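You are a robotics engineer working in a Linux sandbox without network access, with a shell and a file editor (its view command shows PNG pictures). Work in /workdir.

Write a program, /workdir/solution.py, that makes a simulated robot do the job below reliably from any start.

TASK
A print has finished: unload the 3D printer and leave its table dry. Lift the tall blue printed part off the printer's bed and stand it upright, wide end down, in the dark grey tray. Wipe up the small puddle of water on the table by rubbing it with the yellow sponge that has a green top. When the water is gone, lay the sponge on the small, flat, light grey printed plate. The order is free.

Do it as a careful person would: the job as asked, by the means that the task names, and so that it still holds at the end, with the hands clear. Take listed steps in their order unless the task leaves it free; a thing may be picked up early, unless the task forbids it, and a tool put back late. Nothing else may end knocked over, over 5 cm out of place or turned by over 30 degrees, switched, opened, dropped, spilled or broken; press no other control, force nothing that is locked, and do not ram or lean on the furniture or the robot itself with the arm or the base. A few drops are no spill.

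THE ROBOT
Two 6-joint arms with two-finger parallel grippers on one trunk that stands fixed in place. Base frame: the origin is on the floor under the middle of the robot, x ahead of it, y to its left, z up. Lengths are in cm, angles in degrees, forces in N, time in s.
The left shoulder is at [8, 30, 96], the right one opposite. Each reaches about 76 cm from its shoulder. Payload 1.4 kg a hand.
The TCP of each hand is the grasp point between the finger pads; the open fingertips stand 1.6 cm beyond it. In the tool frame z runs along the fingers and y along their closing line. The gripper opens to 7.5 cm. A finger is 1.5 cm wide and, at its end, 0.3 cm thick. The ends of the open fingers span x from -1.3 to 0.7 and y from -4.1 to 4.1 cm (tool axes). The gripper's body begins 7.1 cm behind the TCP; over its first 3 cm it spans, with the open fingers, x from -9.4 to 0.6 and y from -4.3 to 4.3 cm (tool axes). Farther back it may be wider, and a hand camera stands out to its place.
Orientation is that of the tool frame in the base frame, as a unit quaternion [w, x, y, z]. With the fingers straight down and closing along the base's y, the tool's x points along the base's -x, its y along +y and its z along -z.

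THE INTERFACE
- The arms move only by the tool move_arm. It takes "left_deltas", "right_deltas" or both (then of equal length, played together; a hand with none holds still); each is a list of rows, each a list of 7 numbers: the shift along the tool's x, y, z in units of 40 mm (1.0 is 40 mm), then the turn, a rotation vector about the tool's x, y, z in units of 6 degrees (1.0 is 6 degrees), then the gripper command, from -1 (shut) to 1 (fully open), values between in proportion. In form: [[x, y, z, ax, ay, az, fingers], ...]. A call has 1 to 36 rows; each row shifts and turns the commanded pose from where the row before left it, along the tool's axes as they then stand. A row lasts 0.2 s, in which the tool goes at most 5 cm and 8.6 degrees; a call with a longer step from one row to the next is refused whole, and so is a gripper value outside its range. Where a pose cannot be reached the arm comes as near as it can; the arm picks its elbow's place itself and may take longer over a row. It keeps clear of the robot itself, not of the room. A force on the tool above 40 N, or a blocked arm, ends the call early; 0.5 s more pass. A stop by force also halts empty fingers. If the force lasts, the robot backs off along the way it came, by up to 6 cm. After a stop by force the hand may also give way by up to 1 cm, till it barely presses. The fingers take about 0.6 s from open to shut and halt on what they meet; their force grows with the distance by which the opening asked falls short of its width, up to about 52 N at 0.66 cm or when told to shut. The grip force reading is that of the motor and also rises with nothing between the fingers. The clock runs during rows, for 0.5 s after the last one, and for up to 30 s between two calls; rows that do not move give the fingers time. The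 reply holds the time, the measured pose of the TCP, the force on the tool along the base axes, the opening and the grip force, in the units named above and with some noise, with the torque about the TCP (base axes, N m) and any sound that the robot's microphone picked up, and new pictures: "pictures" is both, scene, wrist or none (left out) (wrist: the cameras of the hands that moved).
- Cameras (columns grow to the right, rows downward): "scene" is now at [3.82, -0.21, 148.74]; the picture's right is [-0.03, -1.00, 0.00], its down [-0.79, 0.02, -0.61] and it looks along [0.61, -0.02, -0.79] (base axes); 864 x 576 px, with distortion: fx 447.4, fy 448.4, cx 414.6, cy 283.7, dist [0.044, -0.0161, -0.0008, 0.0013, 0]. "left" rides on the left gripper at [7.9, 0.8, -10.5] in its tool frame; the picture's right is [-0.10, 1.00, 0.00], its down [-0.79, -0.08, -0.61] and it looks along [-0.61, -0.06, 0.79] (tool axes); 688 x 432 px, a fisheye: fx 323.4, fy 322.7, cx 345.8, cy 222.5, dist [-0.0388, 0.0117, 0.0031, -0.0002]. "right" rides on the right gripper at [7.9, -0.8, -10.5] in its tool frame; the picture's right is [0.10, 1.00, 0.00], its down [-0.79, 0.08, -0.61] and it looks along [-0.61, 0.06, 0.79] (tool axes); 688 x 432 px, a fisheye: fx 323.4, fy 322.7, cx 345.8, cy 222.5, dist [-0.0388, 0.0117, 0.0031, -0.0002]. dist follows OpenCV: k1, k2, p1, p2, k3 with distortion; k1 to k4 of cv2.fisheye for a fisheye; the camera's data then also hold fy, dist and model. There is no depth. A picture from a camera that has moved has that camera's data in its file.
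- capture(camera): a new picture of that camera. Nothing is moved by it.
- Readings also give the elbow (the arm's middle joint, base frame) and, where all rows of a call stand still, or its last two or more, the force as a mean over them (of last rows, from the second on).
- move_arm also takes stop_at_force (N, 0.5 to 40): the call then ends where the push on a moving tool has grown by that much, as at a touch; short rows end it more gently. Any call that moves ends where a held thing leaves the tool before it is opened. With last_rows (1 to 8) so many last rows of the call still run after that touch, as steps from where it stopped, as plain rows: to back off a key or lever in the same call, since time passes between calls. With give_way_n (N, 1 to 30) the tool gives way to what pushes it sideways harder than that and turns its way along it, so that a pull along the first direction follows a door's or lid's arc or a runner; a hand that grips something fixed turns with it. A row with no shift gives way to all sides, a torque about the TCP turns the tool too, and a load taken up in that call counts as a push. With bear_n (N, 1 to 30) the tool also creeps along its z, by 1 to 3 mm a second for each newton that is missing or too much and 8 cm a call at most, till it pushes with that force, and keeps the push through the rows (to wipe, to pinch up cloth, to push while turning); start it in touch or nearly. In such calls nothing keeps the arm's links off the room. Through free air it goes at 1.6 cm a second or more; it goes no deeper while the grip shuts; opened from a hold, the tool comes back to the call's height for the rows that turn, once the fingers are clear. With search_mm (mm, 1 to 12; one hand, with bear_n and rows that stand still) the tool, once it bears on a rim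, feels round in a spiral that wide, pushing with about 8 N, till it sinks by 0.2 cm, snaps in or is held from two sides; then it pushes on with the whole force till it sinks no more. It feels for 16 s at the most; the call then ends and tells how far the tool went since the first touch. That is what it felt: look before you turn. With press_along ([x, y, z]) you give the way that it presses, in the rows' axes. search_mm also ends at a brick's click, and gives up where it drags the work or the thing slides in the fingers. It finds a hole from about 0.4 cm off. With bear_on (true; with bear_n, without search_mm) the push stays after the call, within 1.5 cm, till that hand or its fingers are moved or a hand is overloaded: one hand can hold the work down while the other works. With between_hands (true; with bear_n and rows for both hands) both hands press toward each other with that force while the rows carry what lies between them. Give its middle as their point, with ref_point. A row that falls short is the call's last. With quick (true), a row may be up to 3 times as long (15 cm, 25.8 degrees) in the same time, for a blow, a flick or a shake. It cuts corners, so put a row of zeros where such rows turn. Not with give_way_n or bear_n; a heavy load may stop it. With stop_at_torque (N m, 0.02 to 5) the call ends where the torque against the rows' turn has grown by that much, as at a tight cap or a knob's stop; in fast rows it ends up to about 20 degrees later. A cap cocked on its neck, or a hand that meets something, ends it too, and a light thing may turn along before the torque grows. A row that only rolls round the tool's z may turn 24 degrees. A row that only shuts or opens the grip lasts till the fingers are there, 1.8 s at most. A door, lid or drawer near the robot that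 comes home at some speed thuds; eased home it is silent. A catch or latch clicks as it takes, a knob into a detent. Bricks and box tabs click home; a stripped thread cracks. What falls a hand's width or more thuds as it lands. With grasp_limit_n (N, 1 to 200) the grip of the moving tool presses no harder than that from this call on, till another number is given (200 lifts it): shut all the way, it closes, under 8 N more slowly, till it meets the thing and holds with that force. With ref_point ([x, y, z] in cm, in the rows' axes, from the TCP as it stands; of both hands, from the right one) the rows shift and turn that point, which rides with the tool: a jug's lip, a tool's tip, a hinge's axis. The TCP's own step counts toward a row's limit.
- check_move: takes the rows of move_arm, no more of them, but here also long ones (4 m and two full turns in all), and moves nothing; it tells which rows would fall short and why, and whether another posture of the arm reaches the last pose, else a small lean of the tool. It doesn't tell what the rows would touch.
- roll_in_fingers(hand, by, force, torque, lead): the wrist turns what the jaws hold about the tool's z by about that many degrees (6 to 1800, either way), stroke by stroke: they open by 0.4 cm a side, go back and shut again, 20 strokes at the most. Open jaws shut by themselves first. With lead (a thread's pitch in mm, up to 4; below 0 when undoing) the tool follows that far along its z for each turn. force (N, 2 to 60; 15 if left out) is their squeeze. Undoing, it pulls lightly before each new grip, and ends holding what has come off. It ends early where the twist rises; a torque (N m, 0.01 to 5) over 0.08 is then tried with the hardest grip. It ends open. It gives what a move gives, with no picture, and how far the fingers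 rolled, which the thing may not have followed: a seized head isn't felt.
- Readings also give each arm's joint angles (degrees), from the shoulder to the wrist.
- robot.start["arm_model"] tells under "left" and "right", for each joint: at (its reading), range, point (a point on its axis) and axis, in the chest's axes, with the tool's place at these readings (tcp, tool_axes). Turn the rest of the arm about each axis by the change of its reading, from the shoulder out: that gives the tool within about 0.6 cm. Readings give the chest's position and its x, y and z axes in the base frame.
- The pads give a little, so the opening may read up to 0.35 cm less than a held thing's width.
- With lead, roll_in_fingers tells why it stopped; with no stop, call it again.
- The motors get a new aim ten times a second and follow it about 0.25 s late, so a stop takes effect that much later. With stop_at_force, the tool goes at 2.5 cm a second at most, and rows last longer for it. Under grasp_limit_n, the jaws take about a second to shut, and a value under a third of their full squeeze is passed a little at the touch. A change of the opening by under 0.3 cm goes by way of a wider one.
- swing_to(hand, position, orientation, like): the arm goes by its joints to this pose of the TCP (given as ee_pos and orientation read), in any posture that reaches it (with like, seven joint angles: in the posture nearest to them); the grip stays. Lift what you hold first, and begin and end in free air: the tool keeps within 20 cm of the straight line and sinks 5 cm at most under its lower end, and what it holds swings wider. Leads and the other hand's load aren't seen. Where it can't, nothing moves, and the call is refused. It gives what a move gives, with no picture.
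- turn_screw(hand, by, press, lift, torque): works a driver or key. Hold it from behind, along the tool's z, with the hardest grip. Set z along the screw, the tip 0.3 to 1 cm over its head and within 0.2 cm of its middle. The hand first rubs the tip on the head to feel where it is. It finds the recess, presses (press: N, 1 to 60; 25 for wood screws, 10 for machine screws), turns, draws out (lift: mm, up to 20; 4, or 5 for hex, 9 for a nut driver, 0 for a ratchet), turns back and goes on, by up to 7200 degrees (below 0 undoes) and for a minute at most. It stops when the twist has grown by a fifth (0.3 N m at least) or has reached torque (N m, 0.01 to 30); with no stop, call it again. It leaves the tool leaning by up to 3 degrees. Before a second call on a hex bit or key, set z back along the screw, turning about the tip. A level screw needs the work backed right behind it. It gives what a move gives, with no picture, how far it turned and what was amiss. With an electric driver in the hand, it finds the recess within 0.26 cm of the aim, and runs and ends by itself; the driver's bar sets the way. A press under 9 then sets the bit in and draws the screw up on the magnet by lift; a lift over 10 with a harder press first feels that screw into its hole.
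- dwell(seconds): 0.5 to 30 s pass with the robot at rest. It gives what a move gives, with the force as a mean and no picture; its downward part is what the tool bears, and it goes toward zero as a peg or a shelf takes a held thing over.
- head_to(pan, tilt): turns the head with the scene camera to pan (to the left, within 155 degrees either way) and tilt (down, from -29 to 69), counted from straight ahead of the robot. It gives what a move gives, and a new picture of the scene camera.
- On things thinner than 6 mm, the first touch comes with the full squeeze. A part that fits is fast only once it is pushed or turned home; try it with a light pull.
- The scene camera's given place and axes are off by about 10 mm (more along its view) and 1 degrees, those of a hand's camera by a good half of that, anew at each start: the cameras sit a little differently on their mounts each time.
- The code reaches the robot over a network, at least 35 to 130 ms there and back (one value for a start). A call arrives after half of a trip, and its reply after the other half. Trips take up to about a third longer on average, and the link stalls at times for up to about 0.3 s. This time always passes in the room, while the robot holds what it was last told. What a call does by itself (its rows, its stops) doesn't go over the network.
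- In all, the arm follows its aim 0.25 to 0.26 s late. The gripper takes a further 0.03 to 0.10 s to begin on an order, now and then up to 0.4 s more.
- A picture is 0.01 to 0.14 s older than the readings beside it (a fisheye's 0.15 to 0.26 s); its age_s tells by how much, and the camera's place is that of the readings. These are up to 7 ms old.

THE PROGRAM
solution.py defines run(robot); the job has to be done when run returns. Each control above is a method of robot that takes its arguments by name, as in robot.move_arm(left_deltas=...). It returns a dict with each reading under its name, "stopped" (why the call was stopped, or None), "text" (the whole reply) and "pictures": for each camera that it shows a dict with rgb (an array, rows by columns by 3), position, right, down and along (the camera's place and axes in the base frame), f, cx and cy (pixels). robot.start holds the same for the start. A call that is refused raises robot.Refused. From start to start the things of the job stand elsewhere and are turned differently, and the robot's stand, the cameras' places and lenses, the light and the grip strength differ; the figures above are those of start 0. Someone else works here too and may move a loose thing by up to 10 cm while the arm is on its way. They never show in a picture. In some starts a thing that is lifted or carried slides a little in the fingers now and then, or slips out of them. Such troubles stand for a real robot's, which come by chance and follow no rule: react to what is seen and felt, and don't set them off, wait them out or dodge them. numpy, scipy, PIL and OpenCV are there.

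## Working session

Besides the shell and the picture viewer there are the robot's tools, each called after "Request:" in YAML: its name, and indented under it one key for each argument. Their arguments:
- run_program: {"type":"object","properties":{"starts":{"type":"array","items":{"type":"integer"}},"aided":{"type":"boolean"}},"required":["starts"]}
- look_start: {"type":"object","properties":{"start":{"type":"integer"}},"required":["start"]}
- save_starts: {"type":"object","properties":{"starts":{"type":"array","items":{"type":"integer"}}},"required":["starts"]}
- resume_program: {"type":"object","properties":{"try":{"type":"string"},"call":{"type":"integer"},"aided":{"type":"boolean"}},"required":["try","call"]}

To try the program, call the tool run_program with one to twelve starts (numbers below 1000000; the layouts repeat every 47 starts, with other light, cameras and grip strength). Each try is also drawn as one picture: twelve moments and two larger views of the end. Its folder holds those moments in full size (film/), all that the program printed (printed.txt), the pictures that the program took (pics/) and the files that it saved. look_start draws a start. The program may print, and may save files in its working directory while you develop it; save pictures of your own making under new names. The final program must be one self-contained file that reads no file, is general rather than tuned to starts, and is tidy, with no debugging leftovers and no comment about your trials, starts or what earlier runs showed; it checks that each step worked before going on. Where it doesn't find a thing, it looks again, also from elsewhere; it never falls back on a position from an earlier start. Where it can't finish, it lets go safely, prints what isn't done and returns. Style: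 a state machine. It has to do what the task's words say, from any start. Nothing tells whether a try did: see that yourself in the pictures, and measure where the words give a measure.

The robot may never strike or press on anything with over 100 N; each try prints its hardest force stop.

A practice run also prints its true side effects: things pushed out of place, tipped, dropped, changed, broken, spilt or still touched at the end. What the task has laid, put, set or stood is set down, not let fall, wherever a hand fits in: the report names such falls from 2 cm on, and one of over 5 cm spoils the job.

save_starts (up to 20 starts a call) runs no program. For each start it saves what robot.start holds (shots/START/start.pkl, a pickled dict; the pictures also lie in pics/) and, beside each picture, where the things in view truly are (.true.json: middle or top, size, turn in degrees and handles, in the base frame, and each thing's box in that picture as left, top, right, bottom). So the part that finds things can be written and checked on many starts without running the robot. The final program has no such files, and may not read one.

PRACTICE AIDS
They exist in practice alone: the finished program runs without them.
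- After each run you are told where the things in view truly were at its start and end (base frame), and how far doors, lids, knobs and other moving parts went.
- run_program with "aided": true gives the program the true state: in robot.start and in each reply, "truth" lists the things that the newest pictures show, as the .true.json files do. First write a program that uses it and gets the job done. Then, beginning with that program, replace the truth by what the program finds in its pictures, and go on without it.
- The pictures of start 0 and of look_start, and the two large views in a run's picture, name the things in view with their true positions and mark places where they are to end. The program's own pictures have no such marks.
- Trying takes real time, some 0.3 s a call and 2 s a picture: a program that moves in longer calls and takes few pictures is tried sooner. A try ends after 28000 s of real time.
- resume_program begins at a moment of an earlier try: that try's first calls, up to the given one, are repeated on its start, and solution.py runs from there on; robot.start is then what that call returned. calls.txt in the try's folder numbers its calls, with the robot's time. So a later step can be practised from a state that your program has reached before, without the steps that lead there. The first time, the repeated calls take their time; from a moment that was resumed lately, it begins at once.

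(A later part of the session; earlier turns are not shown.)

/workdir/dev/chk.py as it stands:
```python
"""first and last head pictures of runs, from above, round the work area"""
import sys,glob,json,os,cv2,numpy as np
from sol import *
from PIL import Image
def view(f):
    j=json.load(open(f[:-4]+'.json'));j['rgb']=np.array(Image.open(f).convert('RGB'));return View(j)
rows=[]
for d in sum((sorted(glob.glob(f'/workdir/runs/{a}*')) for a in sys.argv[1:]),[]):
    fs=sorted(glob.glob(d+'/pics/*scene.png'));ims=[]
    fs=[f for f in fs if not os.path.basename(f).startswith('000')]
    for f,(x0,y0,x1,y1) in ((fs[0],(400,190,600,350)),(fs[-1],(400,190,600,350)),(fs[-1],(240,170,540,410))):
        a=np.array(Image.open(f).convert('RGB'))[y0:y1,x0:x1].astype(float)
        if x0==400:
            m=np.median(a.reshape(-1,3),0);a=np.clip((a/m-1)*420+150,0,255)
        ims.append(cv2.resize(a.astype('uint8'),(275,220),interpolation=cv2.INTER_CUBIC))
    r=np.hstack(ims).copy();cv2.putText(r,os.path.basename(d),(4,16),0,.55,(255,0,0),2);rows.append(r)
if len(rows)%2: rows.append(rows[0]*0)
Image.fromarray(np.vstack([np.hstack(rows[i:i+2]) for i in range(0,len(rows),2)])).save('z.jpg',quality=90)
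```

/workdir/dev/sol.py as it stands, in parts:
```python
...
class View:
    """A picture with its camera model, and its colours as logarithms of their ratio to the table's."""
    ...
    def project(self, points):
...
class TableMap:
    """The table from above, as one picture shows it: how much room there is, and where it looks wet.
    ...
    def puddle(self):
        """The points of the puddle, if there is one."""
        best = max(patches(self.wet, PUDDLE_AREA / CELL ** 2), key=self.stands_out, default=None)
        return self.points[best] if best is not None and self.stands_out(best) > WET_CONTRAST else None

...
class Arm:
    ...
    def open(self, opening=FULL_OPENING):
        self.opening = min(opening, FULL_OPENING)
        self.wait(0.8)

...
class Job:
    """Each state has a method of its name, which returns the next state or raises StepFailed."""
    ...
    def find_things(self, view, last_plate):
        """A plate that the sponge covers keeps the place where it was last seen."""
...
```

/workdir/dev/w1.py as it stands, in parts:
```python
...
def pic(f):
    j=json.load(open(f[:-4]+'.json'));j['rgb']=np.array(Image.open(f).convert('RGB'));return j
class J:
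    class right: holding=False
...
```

Request:
run_program:
  starts: [239539,858725,678318,75394,215683,209455,185917,576711,772229,750042,350510,429341]

```text
start 239539: the program ran to its end; ended at 256 s after 152 calls; force stops 0; side effects: none; picture: runs/060_start239539/film.png
truly, at the start (base frame, cm): blue printed part middle [76.0, 33.9, 105.8], turned -90.0 degrees; finished parts tray middle [56.6, 12.7, 91.4], turned 132.0 degrees; sponge middle [49.7, -31.1, 91.6]; grey printed plate middle [41.6, -7.9, 90.7], turned 85.0 degrees; hex key middle [60.0, 44.0, 90.2], turned -78.0 degrees; bed cleaner spray trigger middle [60.5, -56.7, 108.0], turned to -0.0 degrees (shut 0.0, open 20.0); bed cleaner spray middle [62.0, -54.0, 101.2], turned 60.0 degrees; scrap tub middle [63.0, -27.0, 93.5], turned -90.0 degrees; pliers middle [42.2, 69.9, 90.8], turned -90.0 degrees; heat key middle [70.4, 9.3, 103.0], slid to -0.0 (shut 0.0, open 0.3); print key middle [70.4, 9.3, 106.1], slid to -0.0 (shut 0.0, open 0.3); bed key middle [70.4, 9.3, 99.9], slid to -0.0 (shut 0.0, open 0.3)
truly, at the end (base frame, cm): blue printed part middle [57.7, 13.0, 97.3], turned -162.0 degrees; finished parts tray middle [56.6, 12.7, 91.4], turned 132.0 degrees; sponge middle [42.0, -8.0, 93.0]; grey printed plate middle [41.6, -7.9, 90.7], turned 85.0 degrees; pliers middle [42.2, 69.9, 90.8], turned -90.0 degrees; bed cleaner spray trigger middle [60.5, -56.7, 108.0], turned to -0.0 degrees (shut 0.0, open 20.0); bed cleaner spray middle [62.0, -54.0, 101.2], turned 60.0 degrees; hex key middle [60.0, 44.0, 90.2], turned -78.0 degrees; printed gear middle [60.0, 70.0, 90.8], turned -90.0 degrees; printed test cube middle [63.5, 61.0, 91.0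], turned 21.0 degrees
truly, parts that move: bed cleaner spray trigger turns from 0 (shut) to 20 (open) degrees: -0 at the start, -0 to -0 on the way, -0 at the end; heat key slides from 0 (shut) to 3 (open) mm: -0 at the start, -0 to -0 on the way, -0 at the end; print key slides from 0 (shut) to 3 (open) mm: -0 at the start, -0 to -0 on the way, -0 at the end; bed key slides from 0 (shut) to 3 (open) mm: -0 at the start, -0 to -0 on the way, -0 at the end; printer power switch turns from -14 (shut) to 14 (open) degrees: 14 at the start, 14 to 14 on the way, 14 at the end; print bed slides from 0 (shut) to 170 (open) mm: 170 at the start, 169.5 to 170 on the way, 169.5 at the end; head cable chain slides from 0 (shut) to 55 (open) mm: 0 at the start, 0 to 0 on the way, 0 at the end; printer gantry slides from 0 (shut) to 168 (open) mm: 0 at the start, 0 to 0.1 on the way, 0.1 at the end
SET_PART failed: the left arm stopped: stopped in row 3 (left hand): the held thing left the tool; the commanded pose is now the measured one
The job is done.

start 858725: the program ran to its end; ended at 189 s after 113 calls; force stops 0; side effects: none; picture: runs/060_start858725/film.png
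truly, at the start (base frame, cm): blue printed part middle [76.0, 33.9, 105.8], turned -90.0 degrees; finished parts tray middle [60.5, 26.5, 91.4], turned 76.0 degrees; sponge middle [51.9, -29.7, 91.6]; grey printed plate middle [38.2, 6.1, 90.7], turned 114.0 degrees; hex key middle [60.0, 44.0, 90.2], turned -78.0 degrees; bed cleaner spray trigger middle [60.5, -56.7, 108.0], turned to -0.0 degrees (shut 0.0, open 20.0); bed cleaner spray middle [62.0, -54.0, 101.2], turned 60.0 degrees; scrap tub middle [63.0, -27.0, 93.5], turned -90.0 degrees; pliers middle [42.2, 69.9, 90.8], turned -90.0 degrees; heat key middle [70.4, 9.3, 103.0], slid to -0.0 (shut 0.0, open 0.3); print key middle [70.4, 9.3, 106.1], slid to -0.0 (shut 0.0, open 0.3); bed key middle [70.4, 9.3, 99.9], slid to -0.0 (shut 0.0, open 0.3)
truly, at the end (base frame, cm): blue printed part middle [61.1, 26.5, 97.3], turned -106.0 degrees; finished parts tray middle [60.5, 26.5, 91.4], turned 76.0 degrees; sponge middle [37.9, 6.1, 93.0]; grey printed plate middle [38.2, 6.1, 90.7], turned 114.0 degrees; pliers middle [42.2, 69.9, 90.8], turned -90.0 degrees; bed cleaner spray trigger middle [60.5, -56.7, 108.0], turned to -0.0 degrees (shut 0.0, open 20.0); bed cleaner spray middle [62.0, -54.0, 101.2], turned 60.0 degrees; hex key middle [60.0, 44.0, 90.2], turned -78.0 degrees; printed gear middle [60.0, 70.0, 90.8], turned -90.0 degrees; printed test cube middle [63.5, 61.0, 91.0], turned 21.0 degrees
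truly, parts that move: bed cleaner spray trigger turns from 0 (shut) to 20 (open) degrees: -0 at the start, -0 to -0 on the way, -0 at the end; heat key slides from 0 (shut) to 3 (open) mm: -0 at the start, -0 to -0 on the way, -0 at the end; print key slides from 0 (shut) to 3 (open) mm: -0 at the start, -0 to -0 on the way, -0 at the end; bed key slides from 0 (shut) to 3 (open) mm: -0 at the start, -0 to -0 on the way, -0 at the end; printer power switch turns from -14 (shut) to 14 (open) degrees: 14 at the start, 14 to 14 on the way, 14 at the end; print bed slides from 0 (shut) to 170 (open) mm: 170 at the start, 170 to 170 on the way, 170 at the end; head cable chain slides from 0 (shut) to 55 (open) mm: 0 at the start, 0 to 0 on the way, 0 at the end; printer gantry slides from 0 (shut) to 168 (open) mm: 0 at the start, 0 to 0.1 on the way, 0.1 at the end
The job is done.

start 678318: the program ran to its end; ended at 194 s after 119 calls; force stops 0; side effects: none; picture: runs/060_start678318/film.png
truly, at the start (base frame, cm): blue printed part middle [81.0, 28.9, 105.8], turned -90.0 degrees; finished parts tray middle [65.8, 14.5, 91.4], turned 103.0 degrees; sponge middle [45.3, -30.8, 91.6]; grey printed plate middle [42.0, -0.9, 90.7], turned -112.0 degrees; hex key middle [65.0, 39.0, 90.2], turned -78.0 degrees; scrap tub middle [68.0, -32.0, 93.5], turned -90.0 degrees; pliers middle [47.2, 64.9, 90.8], turned -90.0 degrees
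truly, at the end (base frame, cm): blue printed part middle [66.4, 15.0, 97.3], turned -90.0 degrees; finished parts tray middle [65.8, 14.5, 91.4], turned 103.0 degrees; sponge middle [42.2, -0.9, 93.0]; grey printed plate middle [42.1, -0.8, 90.7], turned -112.0 degrees; pliers middle [47.2, 64.9, 90.8], turned -90.0 degrees
truly, parts that move: bed cleaner spray trigger turns from 0 (shut) to 20 (open) degrees: -0 at the start, -0 to -0 on the way, -0 at the end; print bed slides from 0 (shut) to 170 (open) mm: 170 at the start, 170 to 170 on the way, 170 at the end; head cable chain slides from 0 (shut) to 55 (open) mm: 0 at the start, 0 to 0 on the way, 0 at the end; print key slides from 0 (shut) to 3 (open) mm: -0 at the start, -0 to -0 on the way, -0 at the end; heat key slides from 0 (shut) to 3 (open) mm: -0 at the start, -0 to -0 on the way, -0 at the end; bed key slides from 0 (shut) to 3 (open) mm: -0 at the start, -0 to -0 on the way, -0 at the end; printer power switch turns from -14 (shut) to 14 (open) degrees: 14 at the start, 14 to 14 on the way, 14 at the end; printer gantry slides from 0 (shut) to 168 (open) mm: 0 at the start, 0 to 0.1 on the way, 0.1 at the end
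The job is done.

start 75394: the program ran to its end; ended at 189 s after 113 calls; force stops 0; side effects: none; picture: runs/060_start75394/film.png
truly, at the start (base frame, cm): blue printed part middle [81.0, 28.9, 105.8], turned -90.0 degrees; finished parts tray middle [65.7, 7.6, 91.4], turned 96.0 degrees; sponge middle [53.0, -31.7, 91.6]; grey printed plate middle [43.9, -2.3, 90.7], turned 82.0 degrees; hex key middle [65.0, 39.0, 90.2], turned -78.0 degrees; scrap tub middle [68.0, -32.0, 93.5], turned -90.0 degrees; pliers middle [47.2, 64.9, 90.8], turned -90.0 degrees
truly, at the end (base frame, cm): blue printed part middle [65.9, 7.5, 97.3], turned -99.0 degrees; finished parts tray middle [65.7, 7.6, 91.4], turned 96.0 degrees; sponge middle [44.4, -1.7, 93.0]; grey printed plate middle [44.0, -2.2, 90.7], turned 82.0 degrees; pliers middle [47.2, 64.9, 90.8], turned -90.0 degrees; bed cleaner spray trigger middle [65.5, -61.7, 108.0], turned to -0.0 degrees (shut 0.0, open 20.0)
truly, parts that move: bed cleaner spray trigger turns from 0 (shut) to 20 (open) degrees: -0 at the start, -0 to -0 on the way, -0 at the end; print bed slides from 0 (shut) to 170 (open) mm: 170 at the start, 170 to 170 on the way, 170 at the end; head cable chain slides from 0 (shut) to 55 (open) mm: 0 at the start, 0 to 0 on the way, 0 at the end; print key slides from 0 (shut) to 3 (open) mm: -0 at the start, -0 to -0 on the way, -0 at the end; heat key slides from 0 (shut) to 3 (open) mm: -0 at the start, -0 to -0 on the way, -0 at the end; bed key slides from 0 (shut) to 3 (open) mm: -0 at the start, -0 to -0 on the way, -0 at the end; printer gantry slides from 0 (shut) to 168 (open) mm: 0 at the start, 0 to 0.1 on the way, 0.1 at the end; printer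 power switch turns from -14 (shut) to 14 (open) degrees: 14 at the start, 14 to 14 on the way, 14 at the end
The job is done.

start 215683: the program ran to its end; ended at 182 s after 109 calls; force stops 0; side effects: none; picture: runs/060_start215683/film.png
truly, at the start (base frame, cm): blue printed part middle [76.0, 33.9, 105.8], turned -90.0 degrees; finished parts tray middle [57.8, 9.9, 91.4], turned 7.0 degrees; sponge middle [41.1, -19.2, 91.6]; grey printed plate middle [36.7, -6.5, 90.7], turned 63.0 degrees; hex key middle [60.0, 44.0, 90.2], turned -78.0 degrees; bed cleaner spray trigger middle [60.5, -56.7, 108.0], turned to -0.0 degrees (shut 0.0, open 20.0); bed cleaner spray middle [62.0, -54.0, 101.2], turned 60.0 degrees; pliers middle [42.2, 69.9, 90.8], turned -90.0 degrees; heat key middle [70.4, 9.3, 103.0], slid to -0.0 (shut 0.0, open 0.3); print key middle [70.4, 9.3, 106.1], slid to -0.0 (shut 0.0, open 0.3)
truly, at the end (base frame, cm): blue printed part middle [58.0, 10.0, 97.3], turned -147.0 degrees; finished parts tray middle [57.8, 9.9, 91.4], turned 7.0 degrees; sponge middle [37.8, -6.0, 93.0]; grey printed plate middle [36.9, -6.4, 90.7], turned 63.0 degrees; pliers middle [42.2, 69.9, 90.8], turned -90.0 degrees; bed cleaner spray trigger middle [60.5, -56.7, 108.0], turned to -0.0 degrees (shut 0.0, open 20.0); bed cleaner spray middle [62.0, -54.0, 101.2], turned 60.0 degrees; hex key middle [60.0, 44.0, 90.2], turned -78.0 degrees; printed gear middle [60.0, 70.0, 90.8], turned -90.0 degrees
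truly, parts that move: bed cleaner spray trigger turns from 0 (shut) to 20 (open) degrees: -0 at the start, -0 to -0 on the way, -0 at the end; heat key slides from 0 (shut) to 3 (open) mm: -0 at the start, -0 to -0 on the way, -0 at the end; print key slides from 0 (shut) to 3 (open) mm: -0 at the start, -0 to -0 on the way, -0 at the end; bed key slides from 0 (shut) to 3 (open) mm: -0 at the start, -0 to -0 on the way, -0 at the end; printer power switch turns from -14 (shut) to 14 (open) degrees: 14 at the start, 14 to 14 on the way, 14 at the end; print bed slides from 0 (shut) to 170 (open) mm: 170 at the start, 170 to 170 on the way, 170 at the end; head cable chain slides from 0 (shut) to 55 (open) mm: 0 at the start, 0 to 0 on the way, 0 at the end; stop key slides from 0 (shut) to 3 (open) mm: -0 at the start, -0 to -0 on the way, -0 at the end
The job is done.

start 209455: the program ran to its end; ended at 172 s after 107 calls; force stops 0; side effects: none; picture: runs/060_start209455/film.png
truly, at the start (base frame, cm): blue printed part middle [76.0, 18.9, 105.8], turned -90.0 degrees; finished parts tray middle [59.2, -5.7, 91.4], turned 81.0 degrees; sponge middle [41.0, -48.4, 91.6]; grey printed plate middle [43.1, -3.8, 90.7], turned 166.0 degrees; pliers middle [42.2, 54.9, 90.8], turned -90.0 degrees; hex key middle [60.0, 29.0, 90.2], turned -78.0 degrees; printed test cube middle [63.5, 46.0, 91.0], turned 21.0 degrees; printed gear middle [60.0, 55.0, 90.8], turned -90.0 degrees; scrap tub middle [63.0, -42.0, 93.5], turned -90.0 degrees; bed cleaner spray middle [62.0, -69.0, 101.2], turned 60.0 degrees; bed cleaner spray trigger middle [60.5, -71.7, 108.0], turned to -0.0 degrees (shut 0.0, open 20.0)
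truly, at the end (base frame, cm): blue printed part middle [59.4, -3.8, 97.3], turned -113.0 degrees; finished parts tray middle [59.2, -5.7, 91.4], turned 81.0 degrees; sponge middle [43.0, -3.7, 93.0]; grey printed plate middle [43.1, -3.8, 90.7], turned 166.0 degrees; pliers middle [42.2, 54.9, 90.8], turned -90.0 degrees; printed gear middle [60.0, 55.0, 90.8], turned -90.0 degrees; failed print middle [59.1, 72.2, 91.3], turned -16.0 degrees; bed cleaner spray trigger middle [60.5, -71.7, 108.0], turned to -0.0 degrees (shut 0.0, open 20.0); bed cleaner spray middle [62.0, -69.0, 101.2], turned 60.0 degrees
truly, parts that move: bed cleaner spray trigger turns from 0 (shut) to 20 (open) degrees: -0 at the start, -0 to -0 on the way, -0 at the end; print bed slides from 0 (shut) to 170 (open) mm: 170 at the start, 170 to 170 on the way, 170 at the end; head cable chain slides from 0 (shut) to 55 (open) mm: 0 at the start, 0 to 0 on the way, 0 at the end; print key slides from 0 (shut) to 3 (open) mm: -0 at the start, -0 to -0 on the way, -0 at the end; heat key slides from 0 (shut) to 3 (open) mm: -0 at the start, -0 to -0 on the way, -0 at the end; printer gantry slides from 0 (shut) to 168 (open) mm: 0 at the start, 0 to 0.1 on the way, 0.1 at the end; bed key slides from 0 (shut) to 3 (open) mm: -0 at the start, -0 to -0 on the way, -0 at the end; bed cable chain slides from 0 (shut) to 85 (open) mm: 85 at the start, 85 to 85 on the way, 85 at the end
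The job is done.

start 185917: the program ran to its end; ended at 184 s after 111 calls; force stops 0; side effects: none; picture: runs/060_start185917/film.png
truly, at the start (base frame, cm): blue printed part middle [76.0, 33.9, 105.8], turned -90.0 degrees; finished parts tray middle [57.4, 13.8, 91.4], turned 171.0 degrees; sponge middle [47.8, -32.7, 91.6]; grey printed plate middle [39.9, 11.3, 90.7], turned -83.0 degrees; hex key middle [60.0, 44.0, 90.2], turned -78.0 degrees; bed cleaner spray trigger middle [60.5, -56.7, 108.0], turned to -0.0 degrees (shut 0.0, open 20.0); bed cleaner spray middle [62.0, -54.0, 101.2], turned 60.0 degrees; pliers middle [42.2, 69.9, 90.8], turned -90.0 degrees; scrap tub middle [63.0, -27.0, 93.5], turned -90.0 degrees; heat key middle [70.4, 9.3, 103.0], slid to -0.0 (shut 0.0, open 0.3); print key middle [70.4, 9.3, 106.1], slid to -0.0 (shut 0.0, open 0.3); bed key middle [70.4, 9.3, 99.9], slid to -0.0 (shut 0.0, open 0.3)
truly, at the end (base frame, cm): blue printed part middle [55.4, 13.9, 97.3], turned -118.0 degrees; finished parts tray middle [57.4, 13.8, 91.4], turned 171.0 degrees; sponge middle [39.6, 11.0, 93.0]; grey printed plate middle [39.9, 11.3, 90.7], turned -83.0 degrees; pliers middle [42.2, 69.9, 90.8], turned -90.0 degrees; bed cleaner spray trigger middle [60.5, -56.7, 108.0], turned to -0.0 degrees (shut 0.0, open 20.0); bed cleaner spray middle [62.0, -54.0, 101.2], turned 60.0 degrees; hex key middle [60.0, 44.0, 90.2], turned -78.0 degrees; printed gear middle [60.0, 70.0, 90.8], turned -90.0 degrees; printed test cube middle [63.5, 61.0, 91.0], turned 21.0 degrees
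truly, parts that move: bed cleaner spray trigger turns from 0 (shut) to 20 (open) degrees: -0 at the start, -0 to -0 on the way, -0 at the end; heat key slides from 0 (shut) to 3 (open) mm: -0 at the start, -0 to -0 on the way, -0 at the end; print key slides from 0 (shut) to 3 (open) mm: -0 at the start, -0 to -0 on the way, -0 at the end; bed key slides from 0 (shut) to 3 (open) mm: -0 at the start, -0 to -0 on the way, -0 at the end; printer power switch turns from -14 (shut) to 14 (open) degrees: 14 at the start, 14 to 14 on the way, 14 at the end; print bed slides from 0 (shut) to 170 (open) mm: 170 at the start, 170 to 170 on the way, 170 at the end; head cable chain slides from 0 (shut) to 55 (open) mm: 0 at the start, 0 to 0 on the way, 0 at the end; stop key slides from 0 (shut) to 3 (open) mm: -0 at the start, -0 to -0 on the way, -0 at the end
The job is done.

start 576711: the program ran to its end; ended at 179 s after 108 calls; force stops 0; side effects: none; picture: runs/060_start576711/film.png
truly, at the start (base frame, cm): blue printed part middle [76.0, 33.9, 105.8], turned -90.0 degrees; finished parts tray middle [58.3, 18.0, 91.4], turned -117.0 degrees; sponge middle [40.2, -20.3, 91.6]; grey printed plate middle [35.2, 14.3, 90.7], turned -44.0 degrees; hex key middle [60.0, 44.0, 90.2], turned -78.0 degrees; bed cleaner spray trigger middle [60.5, -56.7, 108.0], turned to -0.0 degrees (shut 0.0, open 20.0); bed cleaner spray middle [62.0, -54.0, 101.2], turned 60.0 degrees; pliers middle [42.2, 69.9, 90.8], turned -90.0 degrees; heat key middle [70.4, 9.3, 103.0], slid to -0.0 (shut 0.0, open 0.3); scrap tub middle [63.0, -27.0, 93.5], turned -90.0 degrees; print key middle [70.4, 9.3, 106.1], slid to -0.0 (shut 0.0, open 0.3); bed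 key middle [70.4, 9.3, 99.9], slid to -0.0 (shut 0.0, open 0.3)
truly, at the end (base frame, cm): blue printed part middle [59.3, 18.3, 97.3], turned -114.0 degrees; finished parts tray middle [58.3, 18.0, 91.4], turned -117.0 degrees; sponge middle [34.9, 14.7, 93.0]; grey printed plate middle [35.3, 14.4, 90.7], turned -44.0 degrees; pliers middle [42.2, 69.9, 90.8], turned -90.0 degrees; bed cleaner spray trigger middle [60.5, -56.7, 108.0], turned to -0.0 degrees (shut 0.0, open 20.0); hex key middle [60.0, 44.0, 90.2], turned -78.0 degrees; bed cleaner spray middle [62.0, -54.0, 101.2], turned 60.0 degrees; printed gear middle [60.0, 70.0, 90.8], turned -90.0 degrees; printed test cube middle [63.5, 61.0, 91.0], turned 21.0 degrees
truly, parts that move: bed cleaner spray trigger turns from 0 (shut) to 20 (open) degrees: -0 at the start, -0 to -0 on the way, -0 at the end; heat key slides from 0 (shut) to 3 (open) mm: -0 at the start, -0 to -0 on the way, -0 at the end; print key slides from 0 (shut) to 3 (open) mm: -0 at the start, -0 to -0 on the way, -0 at the end; bed key slides from 0 (shut) to 3 (open) mm: -0 at the start, -0 to -0 on the way, -0 at the end; printer power switch turns from -14 (shut) to 14 (open) degrees: 14 at the start, 14 to 14 on the way, 14 at the end; print bed slides from 0 (shut) to 170 (open) mm: 170 at the start, 170 to 170 on the way, 170 at the end; head cable chain slides from 0 (shut) to 55 (open) mm: 0 at the start, 0 to 0 on the way, 0 at the end; printer gantry slides from 0 (shut) to 168 (open) mm: 0 at the start, 0 to 0.1 on the way, 0.1 at the end
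The job is done.

start 772229: the program ran to its end; ended at 201 s after 123 calls; force stops 0; side effects: none; picture: runs/060_start772229/film.png
truly, at the start (base frame, cm): blue printed part middle [81.0, 28.9, 105.8], turned -90.0 degrees; finished parts tray middle [61.4, 9.7, 91.4], turned 106.0 degrees; sponge middle [54.5, -27.0, 91.6]; grey printed plate middle [43.5, 4.2, 90.7], turned -78.0 degrees; hex key middle [65.0, 39.0, 90.2], turned -78.0 degrees; scrap tub middle [68.0, -32.0, 93.5], turned -90.0 degrees; pliers middle [47.2, 64.9, 90.8], turned -90.0 degrees
truly, at the end (base frame, cm): blue printed part middle [62.0, 10.0, 97.3], turned -100.0 degrees; finished parts tray middle [61.4, 9.7, 91.4], turned 106.0 degrees; sponge middle [43.5, 4.1, 93.0]; grey printed plate middle [43.5, 4.2, 90.7], turned -78.0 degrees; pliers middle [47.2, 64.9, 90.8], turned -90.0 degrees; bed cleaner spray trigger middle [65.5, -61.7, 108.0], turned to -0.0 degrees (shut 0.0, open 20.0)
truly, parts that move: bed cleaner spray trigger turns from 0 (shut) to 20 (open) degrees: -0 at the start, -0 to -0 on the way, -0 at the end; print bed slides from 0 (shut) to 170 (open) mm: 170 at the start, 170 to 170 on the way, 170 at the end; head cable chain slides from 0 (shut) to 55 (open) mm: 0 at the start, 0 to 0 on the way, 0 at the end; print key slides from 0 (shut) to 3 (open) mm: -0 at the start, -0 to -0 on the way, -0 at the end; heat key slides from 0 (shut) to 3 (open) mm: -0 at the start, -0 to -0 on the way, -0 at the end; printer gantry slides from 0 (shut) to 168 (open) mm: 0 at the start, 0 to 0.1 on the way, 0.1 at the end; bed key slides from 0 (shut) to 3 (open) mm: -0 at the start, -0 to -0 on the way, -0 at the end;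 bed cable chain slides from 0 (shut) to 85 (open) mm: 85 at the start, 85 to 85 on the way, 85 at the end
The job is done.

start 750042: the program ran to its end; ended at 202 s after 115 calls; force stops 0; side effects: none; picture: runs/060_start750042/film.png
truly, at the start (base frame, cm): blue printed part middle [81.0, 28.9, 105.8], turned -90.0 degrees; finished parts tray middle [66.2, 6.0, 91.4], turned -90.0 degrees; sponge middle [55.4, -29.7, 91.6]; grey printed plate middle [40.3, 3.5, 90.7], turned 149.0 degrees; hex key middle [65.0, 39.0, 90.2], turned -78.0 degrees; scrap tub middle [68.0, -32.0, 93.5], turned -90.0 degrees; pliers middle [47.2, 64.9, 90.8], turned -90.0 degrees
truly, at the end (base frame, cm): blue printed part middle [66.1, 6.1, 97.3], turned -112.0 degrees; finished parts tray middle [66.2, 6.0, 91.4], turned -90.0 degrees; sponge middle [39.8, 3.5, 93.0]; grey printed plate middle [40.3, 3.5, 90.7], turned 149.0 degrees; pliers middle [47.2, 64.9, 90.8], turned -90.0 degrees; bed cleaner spray trigger middle [65.5, -61.7, 108.0], turned to -0.0 degrees (shut 0.0, open 20.0)
truly, parts that move: bed cleaner spray trigger turns from 0 (shut) to 20 (open) degrees: -0 at the start, -0 to -0 on the way, -0 at the end; print bed slides from 0 (shut) to 170 (open) mm: 170 at the start, 170 to 170 on the way, 170 at the end; print key slides from 0 (shut) to 3 (open) mm: -0 at the start, -0 to -0 on the way, -0 at the end; heat key slides from 0 (shut) to 3 (open) mm: -0 at the start, -0 to -0 on the way, -0 at the end; head cable chain slides from 0 (shut) to 55 (open) mm: 0 at the start, 0 to 0 on the way, 0 at the end; bed key slides from 0 (shut) to 3 (open) mm: -0 at the start, -0 to -0 on the way, -0 at the end; printer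 power switch turns from -14 (shut) to 14 (open) degrees: 14 at the start, 14 to 14 on the way, 14 at the end; stop key slides from 0 (shut) to 3 (open) mm: -0 at the start, -0 to -0 on the way, -0 at the end
The job is done.

start 350510: the program ran to its end; ended at 171 s after 103 calls; force stops 0; side effects: none; picture: runs/060_start350510/film.png
truly, at the start (base frame, cm): blue printed part middle [76.0, 23.9, 105.8], turned -90.0 degrees; finished parts tray middle [61.1, 1.3, 91.4], turned 83.0 degrees; sponge middle [40.0, -43.9, 91.6]; grey printed plate middle [43.7, -2.7, 90.7], turned -78.0 degrees; hex key middle [60.0, 34.0, 90.2], turned -78.0 degrees; pliers middle [42.2, 59.9, 90.8], turned -90.0 degrees; printed test cube middle [63.5, 51.0, 91.0], turned 21.0 degrees; scrap tub middle [63.0, -37.0, 93.5], turned -90.0 degrees; bed cleaner spray trigger middle [60.5, -66.7, 108.0], turned to -0.0 degrees (shut 0.0, open 20.0); bed cleaner spray middle [62.0, -64.0, 101.2], turned 60.0 degrees; printed gear middle [60.0, 60.0, 90.8], turned -90.0 degrees
truly, at the end (base frame, cm): blue printed part middle [62.0, 1.6, 97.3], turned -118.0 degrees; finished parts tray middle [61.1, 1.3, 91.4], turned 83.0 degrees; sponge middle [44.3, -2.7, 93.0]; grey printed plate middle [43.7, -2.7, 90.7], turned -78.0 degrees; pliers middle [42.2, 59.9, 90.8], turned -90.0 degrees; printed gear middle [60.0, 60.0, 90.8], turned -90.0 degrees; bed cleaner spray trigger middle [60.5, -66.7, 108.0], turned to -0.0 degrees (shut 0.0, open 20.0); bed cleaner spray middle [62.0, -64.0, 101.2], turned 60.0 degrees; printed test cube middle [63.5, 51.0, 91.0], turned 21.0 degrees
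truly, parts that move: bed cleaner spray trigger turns from 0 (shut) to 20 (open) degrees: -0 at the start, -0 to -0 on the way, -0 at the end; print bed slides from 0 (shut) to 170 (open) mm: 170 at the start, 170 to 170 on the way, 170 at the end; head cable chain slides from 0 (shut) to 55 (open) mm: 0 at the start, 0 to 0 on the way, 0 at the end; print key slides from 0 (shut) to 3 (open) mm: -0 at the start, -0 to -0 on the way, -0 at the end; heat key slides from 0 (shut) to 3 (open) mm: -0 at the start, -0 to -0 on the way, -0 at the end; printer gantry slides from 0 (shut) to 168 (open) mm: 0 at the start, 0 to 0.1 on the way, 0.1 at the end; bed key slides from 0 (shut) to 3 (open) mm: -0 at the start, -0 to -0 on the way, -0 at the end; bed cable chain slides from 0 (shut) to 85 (open) mm: 85 at the start, 85 to 85 on the way, 85 at the end
The job is done.

start 429341: the program ran to its end; ended at 201 s after 126 calls; force stops 0; side effects: none; picture: runs/060_start429341/film.png
truly, at the start (base frame, cm): blue printed part middle [81.0, 28.9, 105.8], turned -90.0 degrees; finished parts tray middle [61.7, 21.0, 91.4], turned 21.0 degrees; sponge middle [45.9, -40.6, 91.6]; grey printed plate middle [42.4, 11.3, 90.7], turned -84.0 degrees; hex key middle [65.0, 39.0, 90.2], turned -78.0 degrees; scrap tub middle [68.0, -32.0, 93.5], turned -90.0 degrees; pliers middle [47.2, 64.9, 90.8], turned -90.0 degrees
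truly, at the end (base frame, cm): blue printed part middle [61.9, 20.8, 97.3], turned -135.0 degrees; finished parts tray middle [61.7, 21.0, 91.4], turned 21.0 degrees; sponge middle [41.8, 11.3, 93.0]; grey printed plate middle [42.4, 11.3, 90.7], turned -84.0 degrees; pliers middle [47.2, 64.9, 90.8], turned -90.0 degrees; bed cleaner spray trigger middle [65.5, -61.7, 108.0], turned to -0.0 degrees (shut 0.0, open 20.0)
truly, parts that move: bed cleaner spray trigger turns from 0 (shut) to 20 (open) degrees: -0 at the start, -0 to -0 on the way, -0 at the end; print bed slides from 0 (shut) to 170 (open) mm: 170 at the start, 170 to 170 on the way, 170 at the end; head cable chain slides from 0 (shut) to 55 (open) mm: 0 at the start, 0 to 0 on the way, 0 at the end; print key slides from 0 (shut) to 3 (open) mm: -0 at the start, -0 to -0 on the way, -0 at the end; heat key slides from 0 (shut) to 3 (open) mm: -0 at the start, -0 to -0 on the way, -0 at the end; bed key slides from 0 (shut) to 3 (open) mm: -0 at the start, -0 to -0 on the way, -0 at the end; printer power switch turns from -14 (shut) to 14 (open) degrees: 14 at the start, 14 to 14 on the way, 14 at the end; printer gantry slides from 0 (shut) to 168 (open) mm: 0 at the start, 0 to 0.1 on the way, 0.1 at the end
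The job is done.
```

```bash
cd /workdir/dev; python3 sp3.py 060; python3 chk.py 060_; cat sp3.py | head -40; grep -n -i -E "left the tool|thud" ../runs/060_start239539/calls.txt | head
```

```text
"""before / after (mean of the head pictures) / after (hand camera), from above, round the puddle"""
from w1 import *
def top(f,c,half=8,step=0.06):
    v=View(pic(f));xs=np.arange(half,-half,-step)
    P=np.stack(np.broadcast_arrays(c[0]+xs[:,None],c[1]+xs[None,:],TABLE_Z),-1)
    px=v.project(P).astype(np.float32)
    return cv2.remap(np.array(Image.open(f).convert('RGB')),px[...,0],px[...,1],cv2.INTER_CUBIC).astype(float)
def show(a,g=900):
    l=a.mean(2);ok=l>30
    m=np.median(a[ok],0)+1 if ok.any() else 1
    return np.clip((a/m-1)*g+150,0,255).astype('uint8').copy()
def one(d):
    num=lambda f:int(os.path.basename(f)[:3])
    fs=[f for f in sorted(glob.glob(d+'/pics/*scene.png')) if num(f)]
    v=View(pic(fs[0]));w=TableMap(v,Job.find_things(J,v,None)).puddle();c=w.mean(0)
    hand=[f for f in sorted(glob.glob(d+'/pics/*right.png')) if num(f)<num(fs[-2])][-1]
    after=sum(top(f,c)/np.median(top(f,c)) for f in fs[-2:])*80
    ims=[show(top(fs[0],c),400),show(cv2.GaussianBlur(after,(0,0),2)),show(top(hand,c))]
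    r=np.hstack(ims).copy();cv2.putText(r,os.path.basename(d),(4,16),0,.55,(255,0,0),2);return r
if __name__=='__main__':
    for a in sys.argv[1:]:
        with Pool() as P: rows=P.map(one,sorted(glob.glob(f'/workdir/runs/{a}_*')))
        if len(rows)%2: rows.append(rows[0]*0)
        Image.fromarray(np.vstack([np.hstack(rows[i:i+2]) for i in range(0,len(rows),2)])).save(f'sp_{a}.jpg',quality=92)
```

View /workdir/dev/sp_060.jpg

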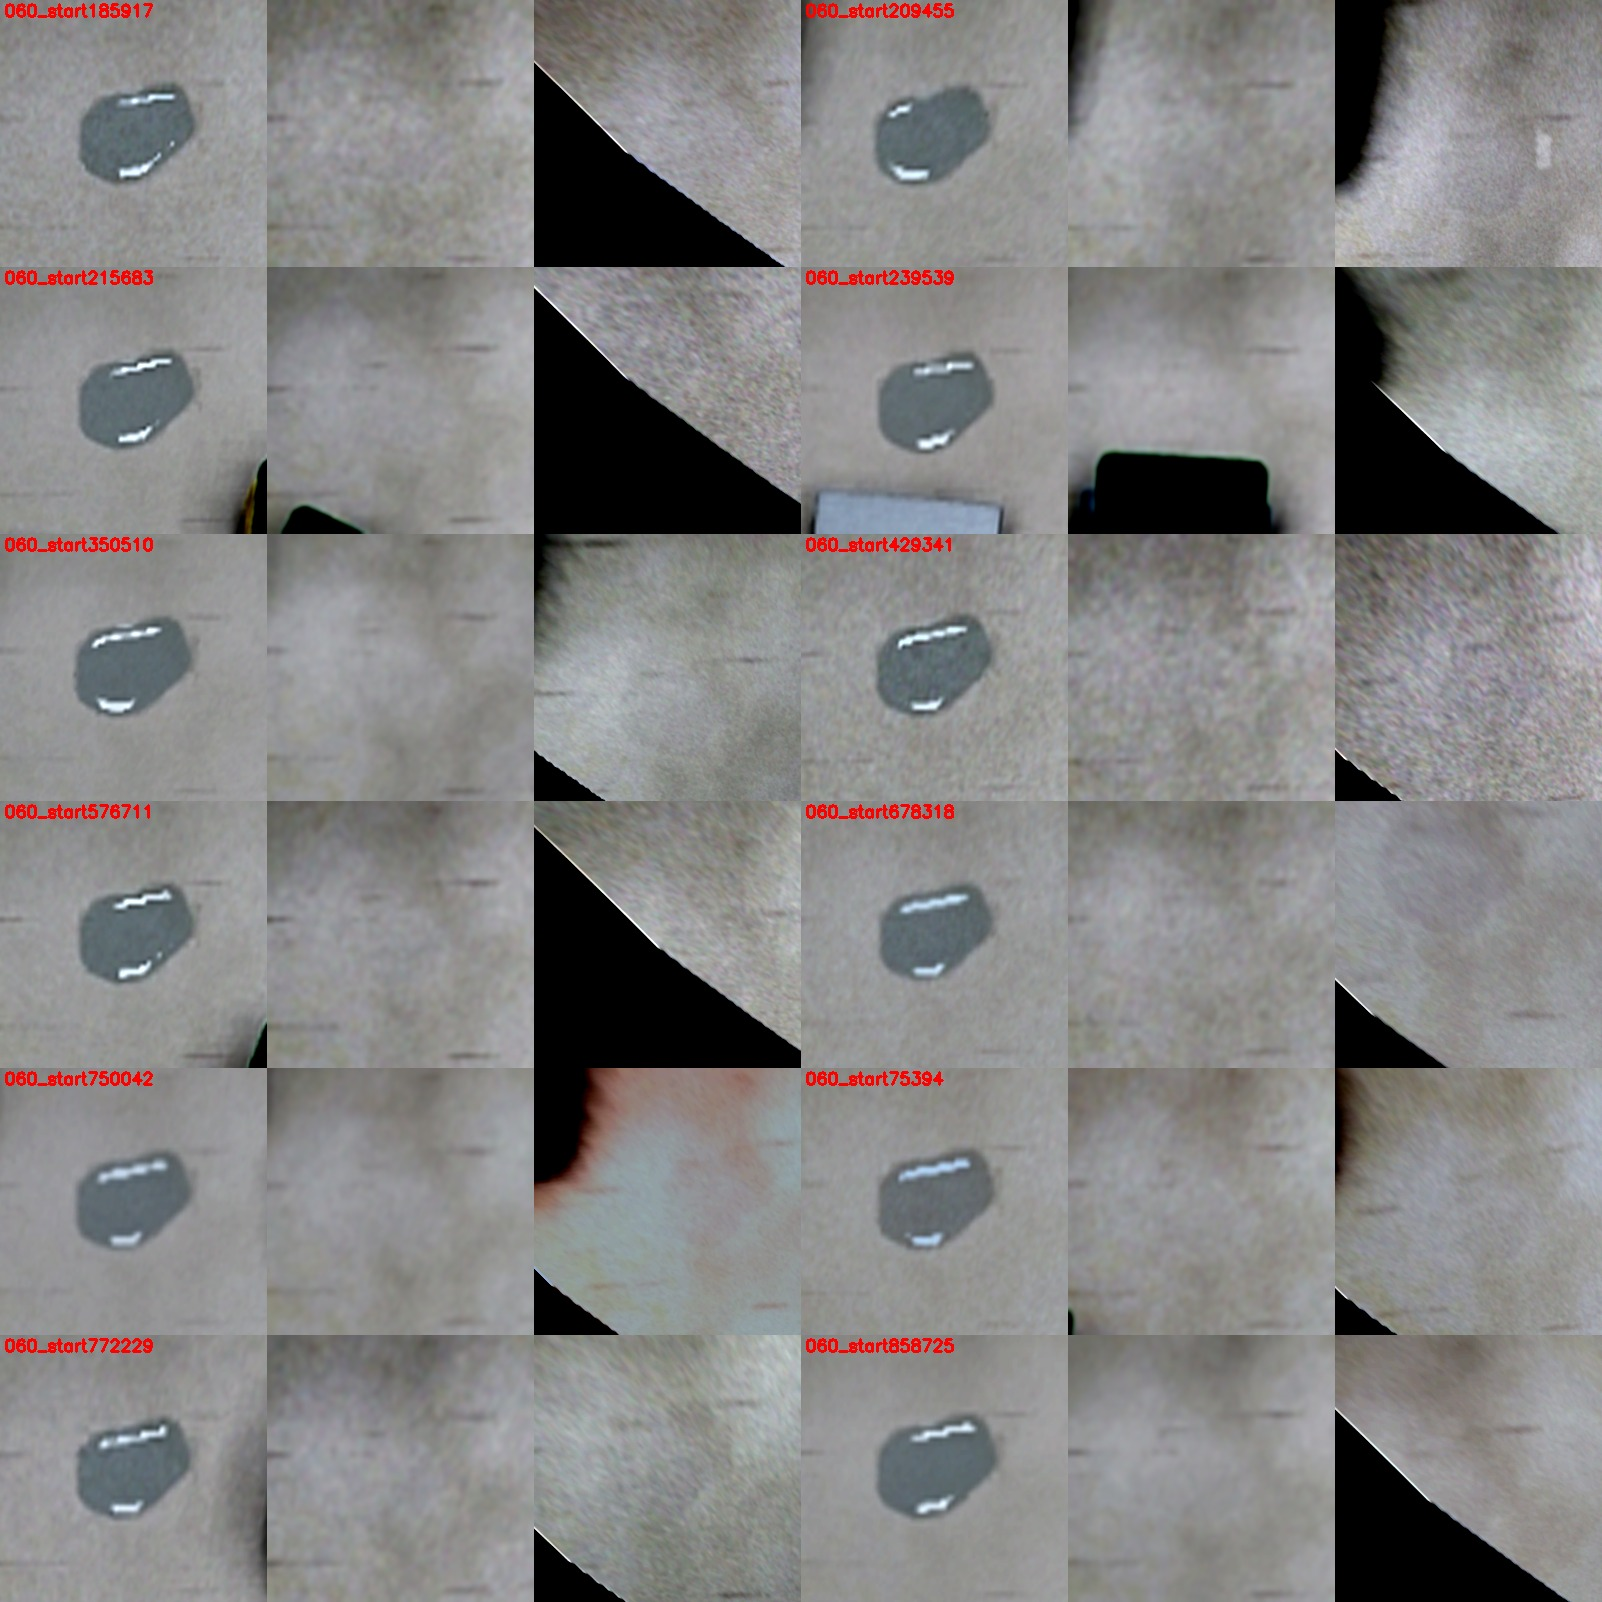

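View /workdir/dev/z.jpg

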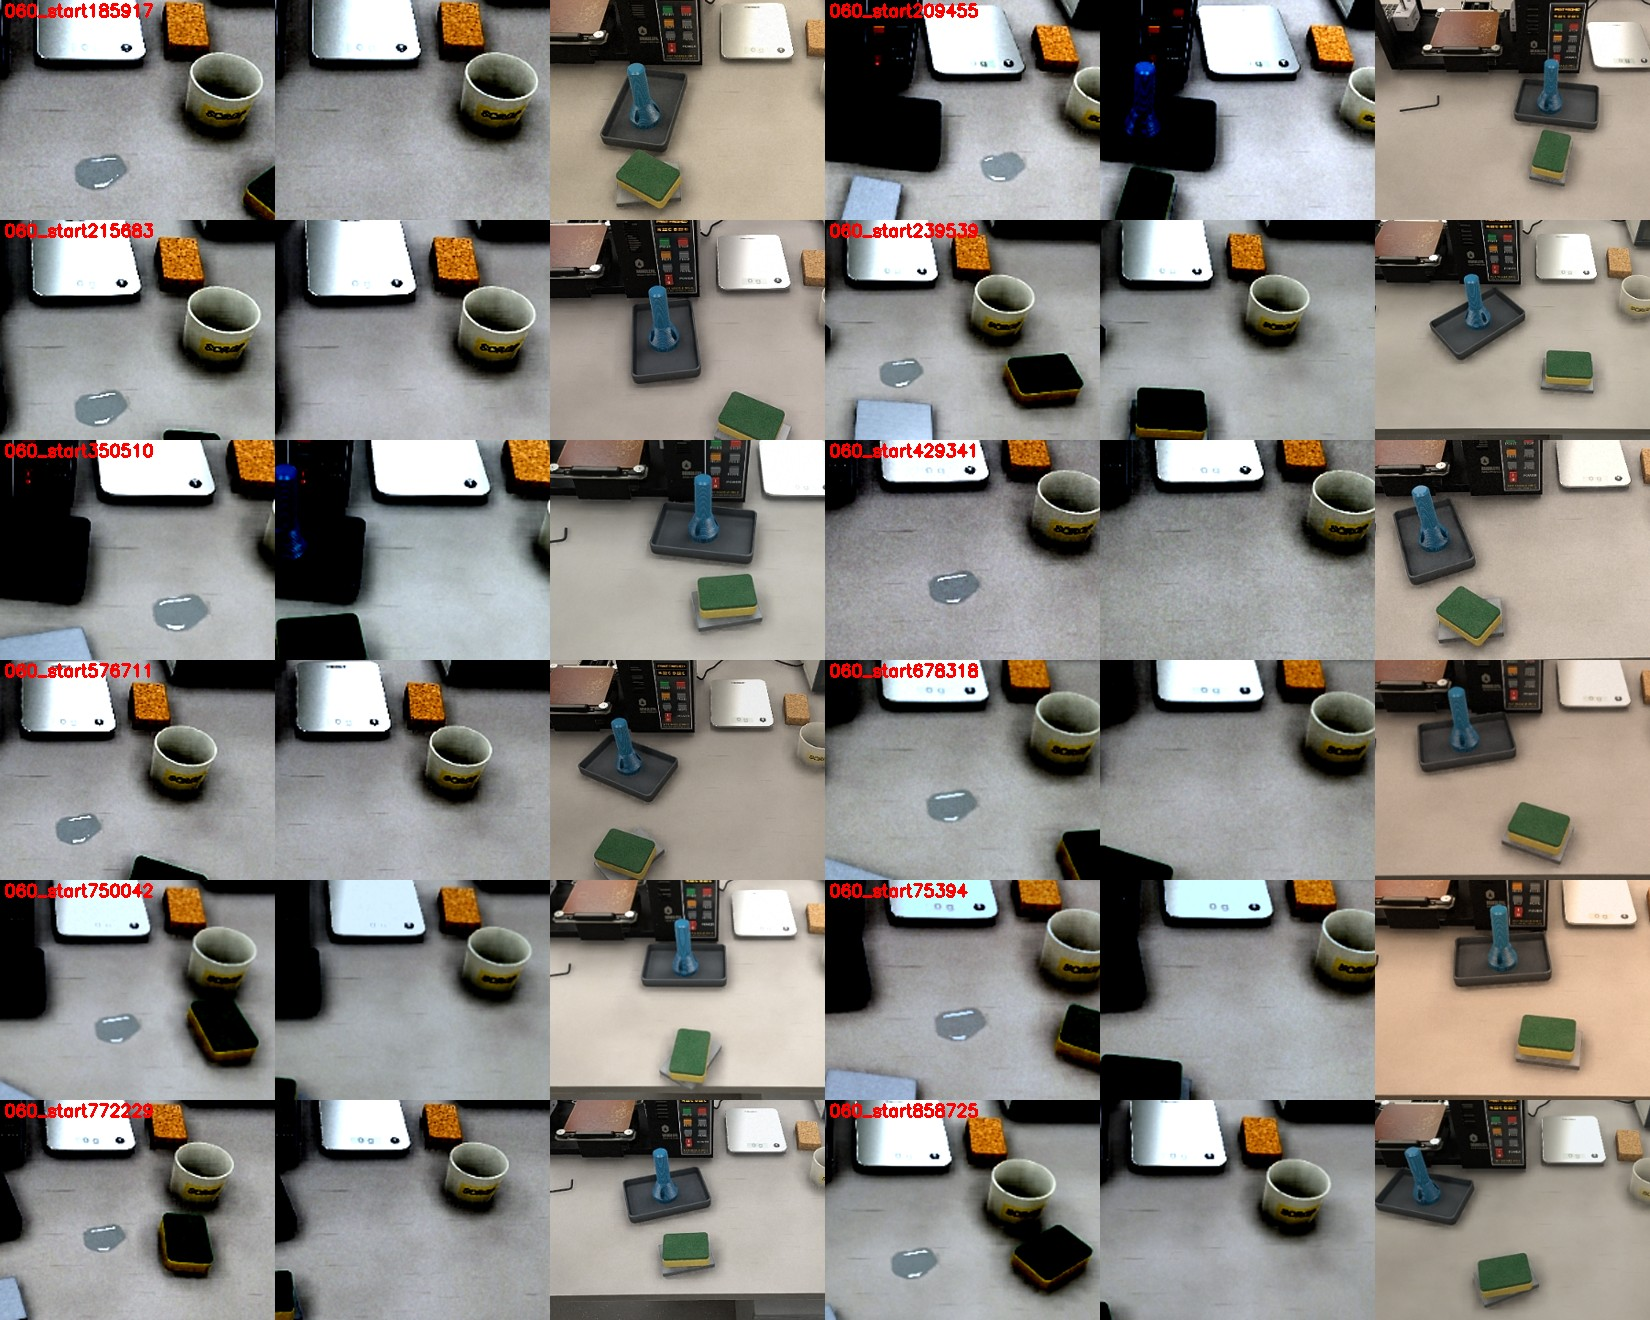

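View /workdir/runs/060_start239539/film.png

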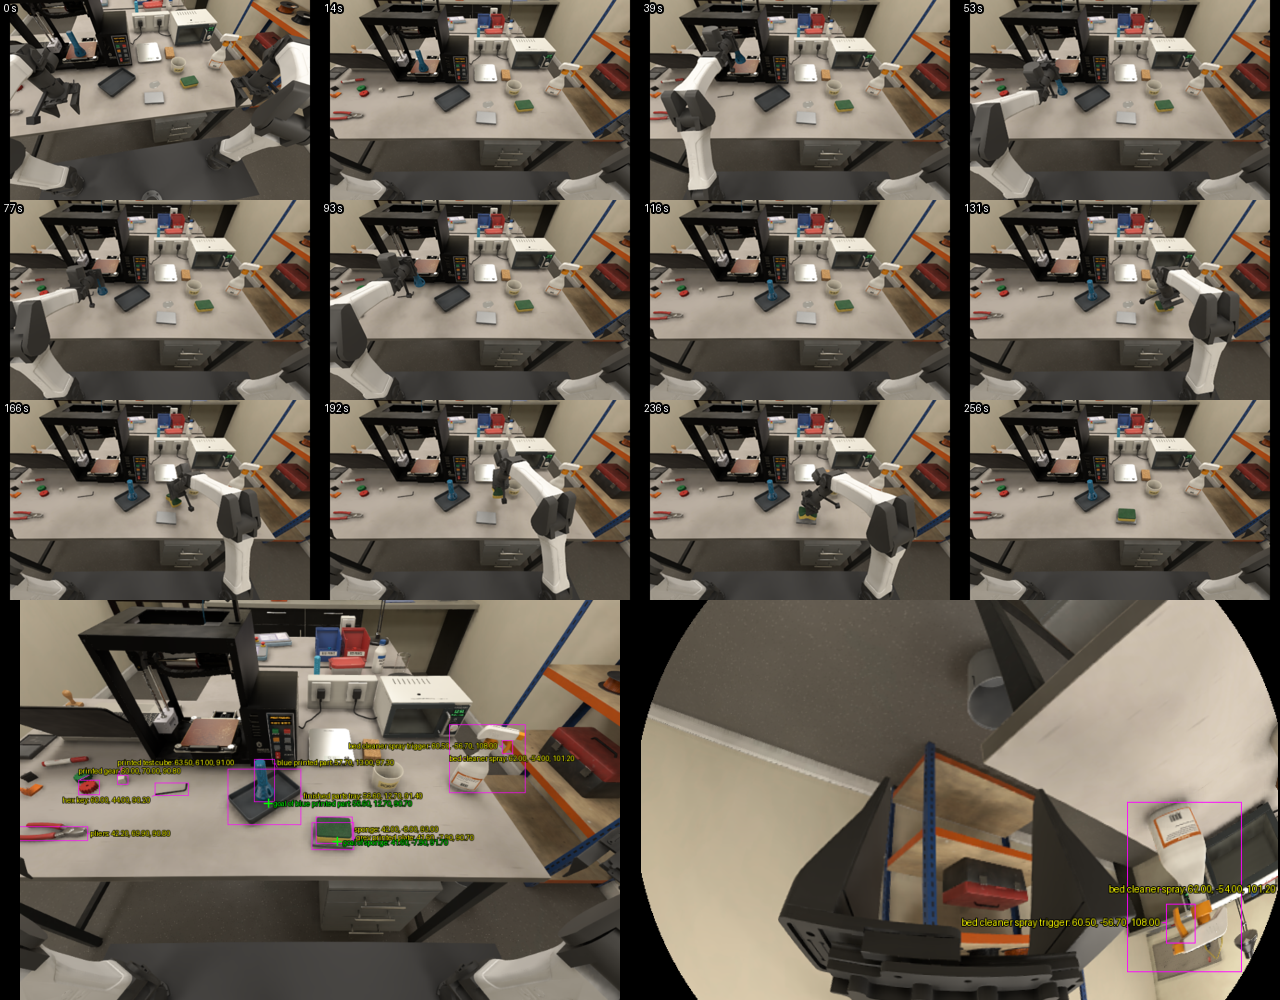

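```bash
cd /workdir/dev; ls ../runs/060_start209455/pics | grep png | tr '\n' ' '; python3 - <<'EOF'
from w1 import *
d='/workdir/runs/060_start209455'
num=lambda f:int(os.path.basename(f)[:3])
fs=[f for f in sorted(glob.glob(d+'/pics/*scene.png')) if num(f)]
v=View(pic(fs[0]));c=TableMap(v,Job.find_things(J,v,None)).puddle().mean(0)
spot=c+np.array([-1.1,-4.5,0])
ims=[]
for f in sorted(glob.glob(d+'/pics/*right.png'))[-5:]+[fs[-1]]:
    v=View(pic(f));p=v.project(spot).astype(int);im=np.array(Image.open(f).convert('RGB'))
    im=np.clip((im.astype(float)-110)*2.2+110,0,255).astype('uint8').copy()
    cv2.circle(im,(int(p[0]),int(p[1])),22,(255,0,0),1);im=cv2.resize(im,(688,432));cv2.putText(im,os.path.basename(f),(5,420),0,.6,(255,255,0),2);ims.append(im)
Image.fromarray(np.vstack([np.hstack(ims[i:i+2]) for i in (0,2,4)])).save('z1.jpg',quality=90)
EOF
```

```text
000_left.png 000_right.png 000_scene.png 001_left.png 003_left.png 005_right.png 008_right.png 012_scene.png 016_left.png 018_left.png 021_left.png 023_left.png 027_left.png 030_left.png 034_left.png 035_scene.png 039_left.png 040_scene.png 060_scene.png 063_right.png 066_right.png 075_right.png 079_right.png 080_scene.png 105_right.png 106_scene.png 108_right.png 124_right.png 126_right.png 130_scene.png 
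```

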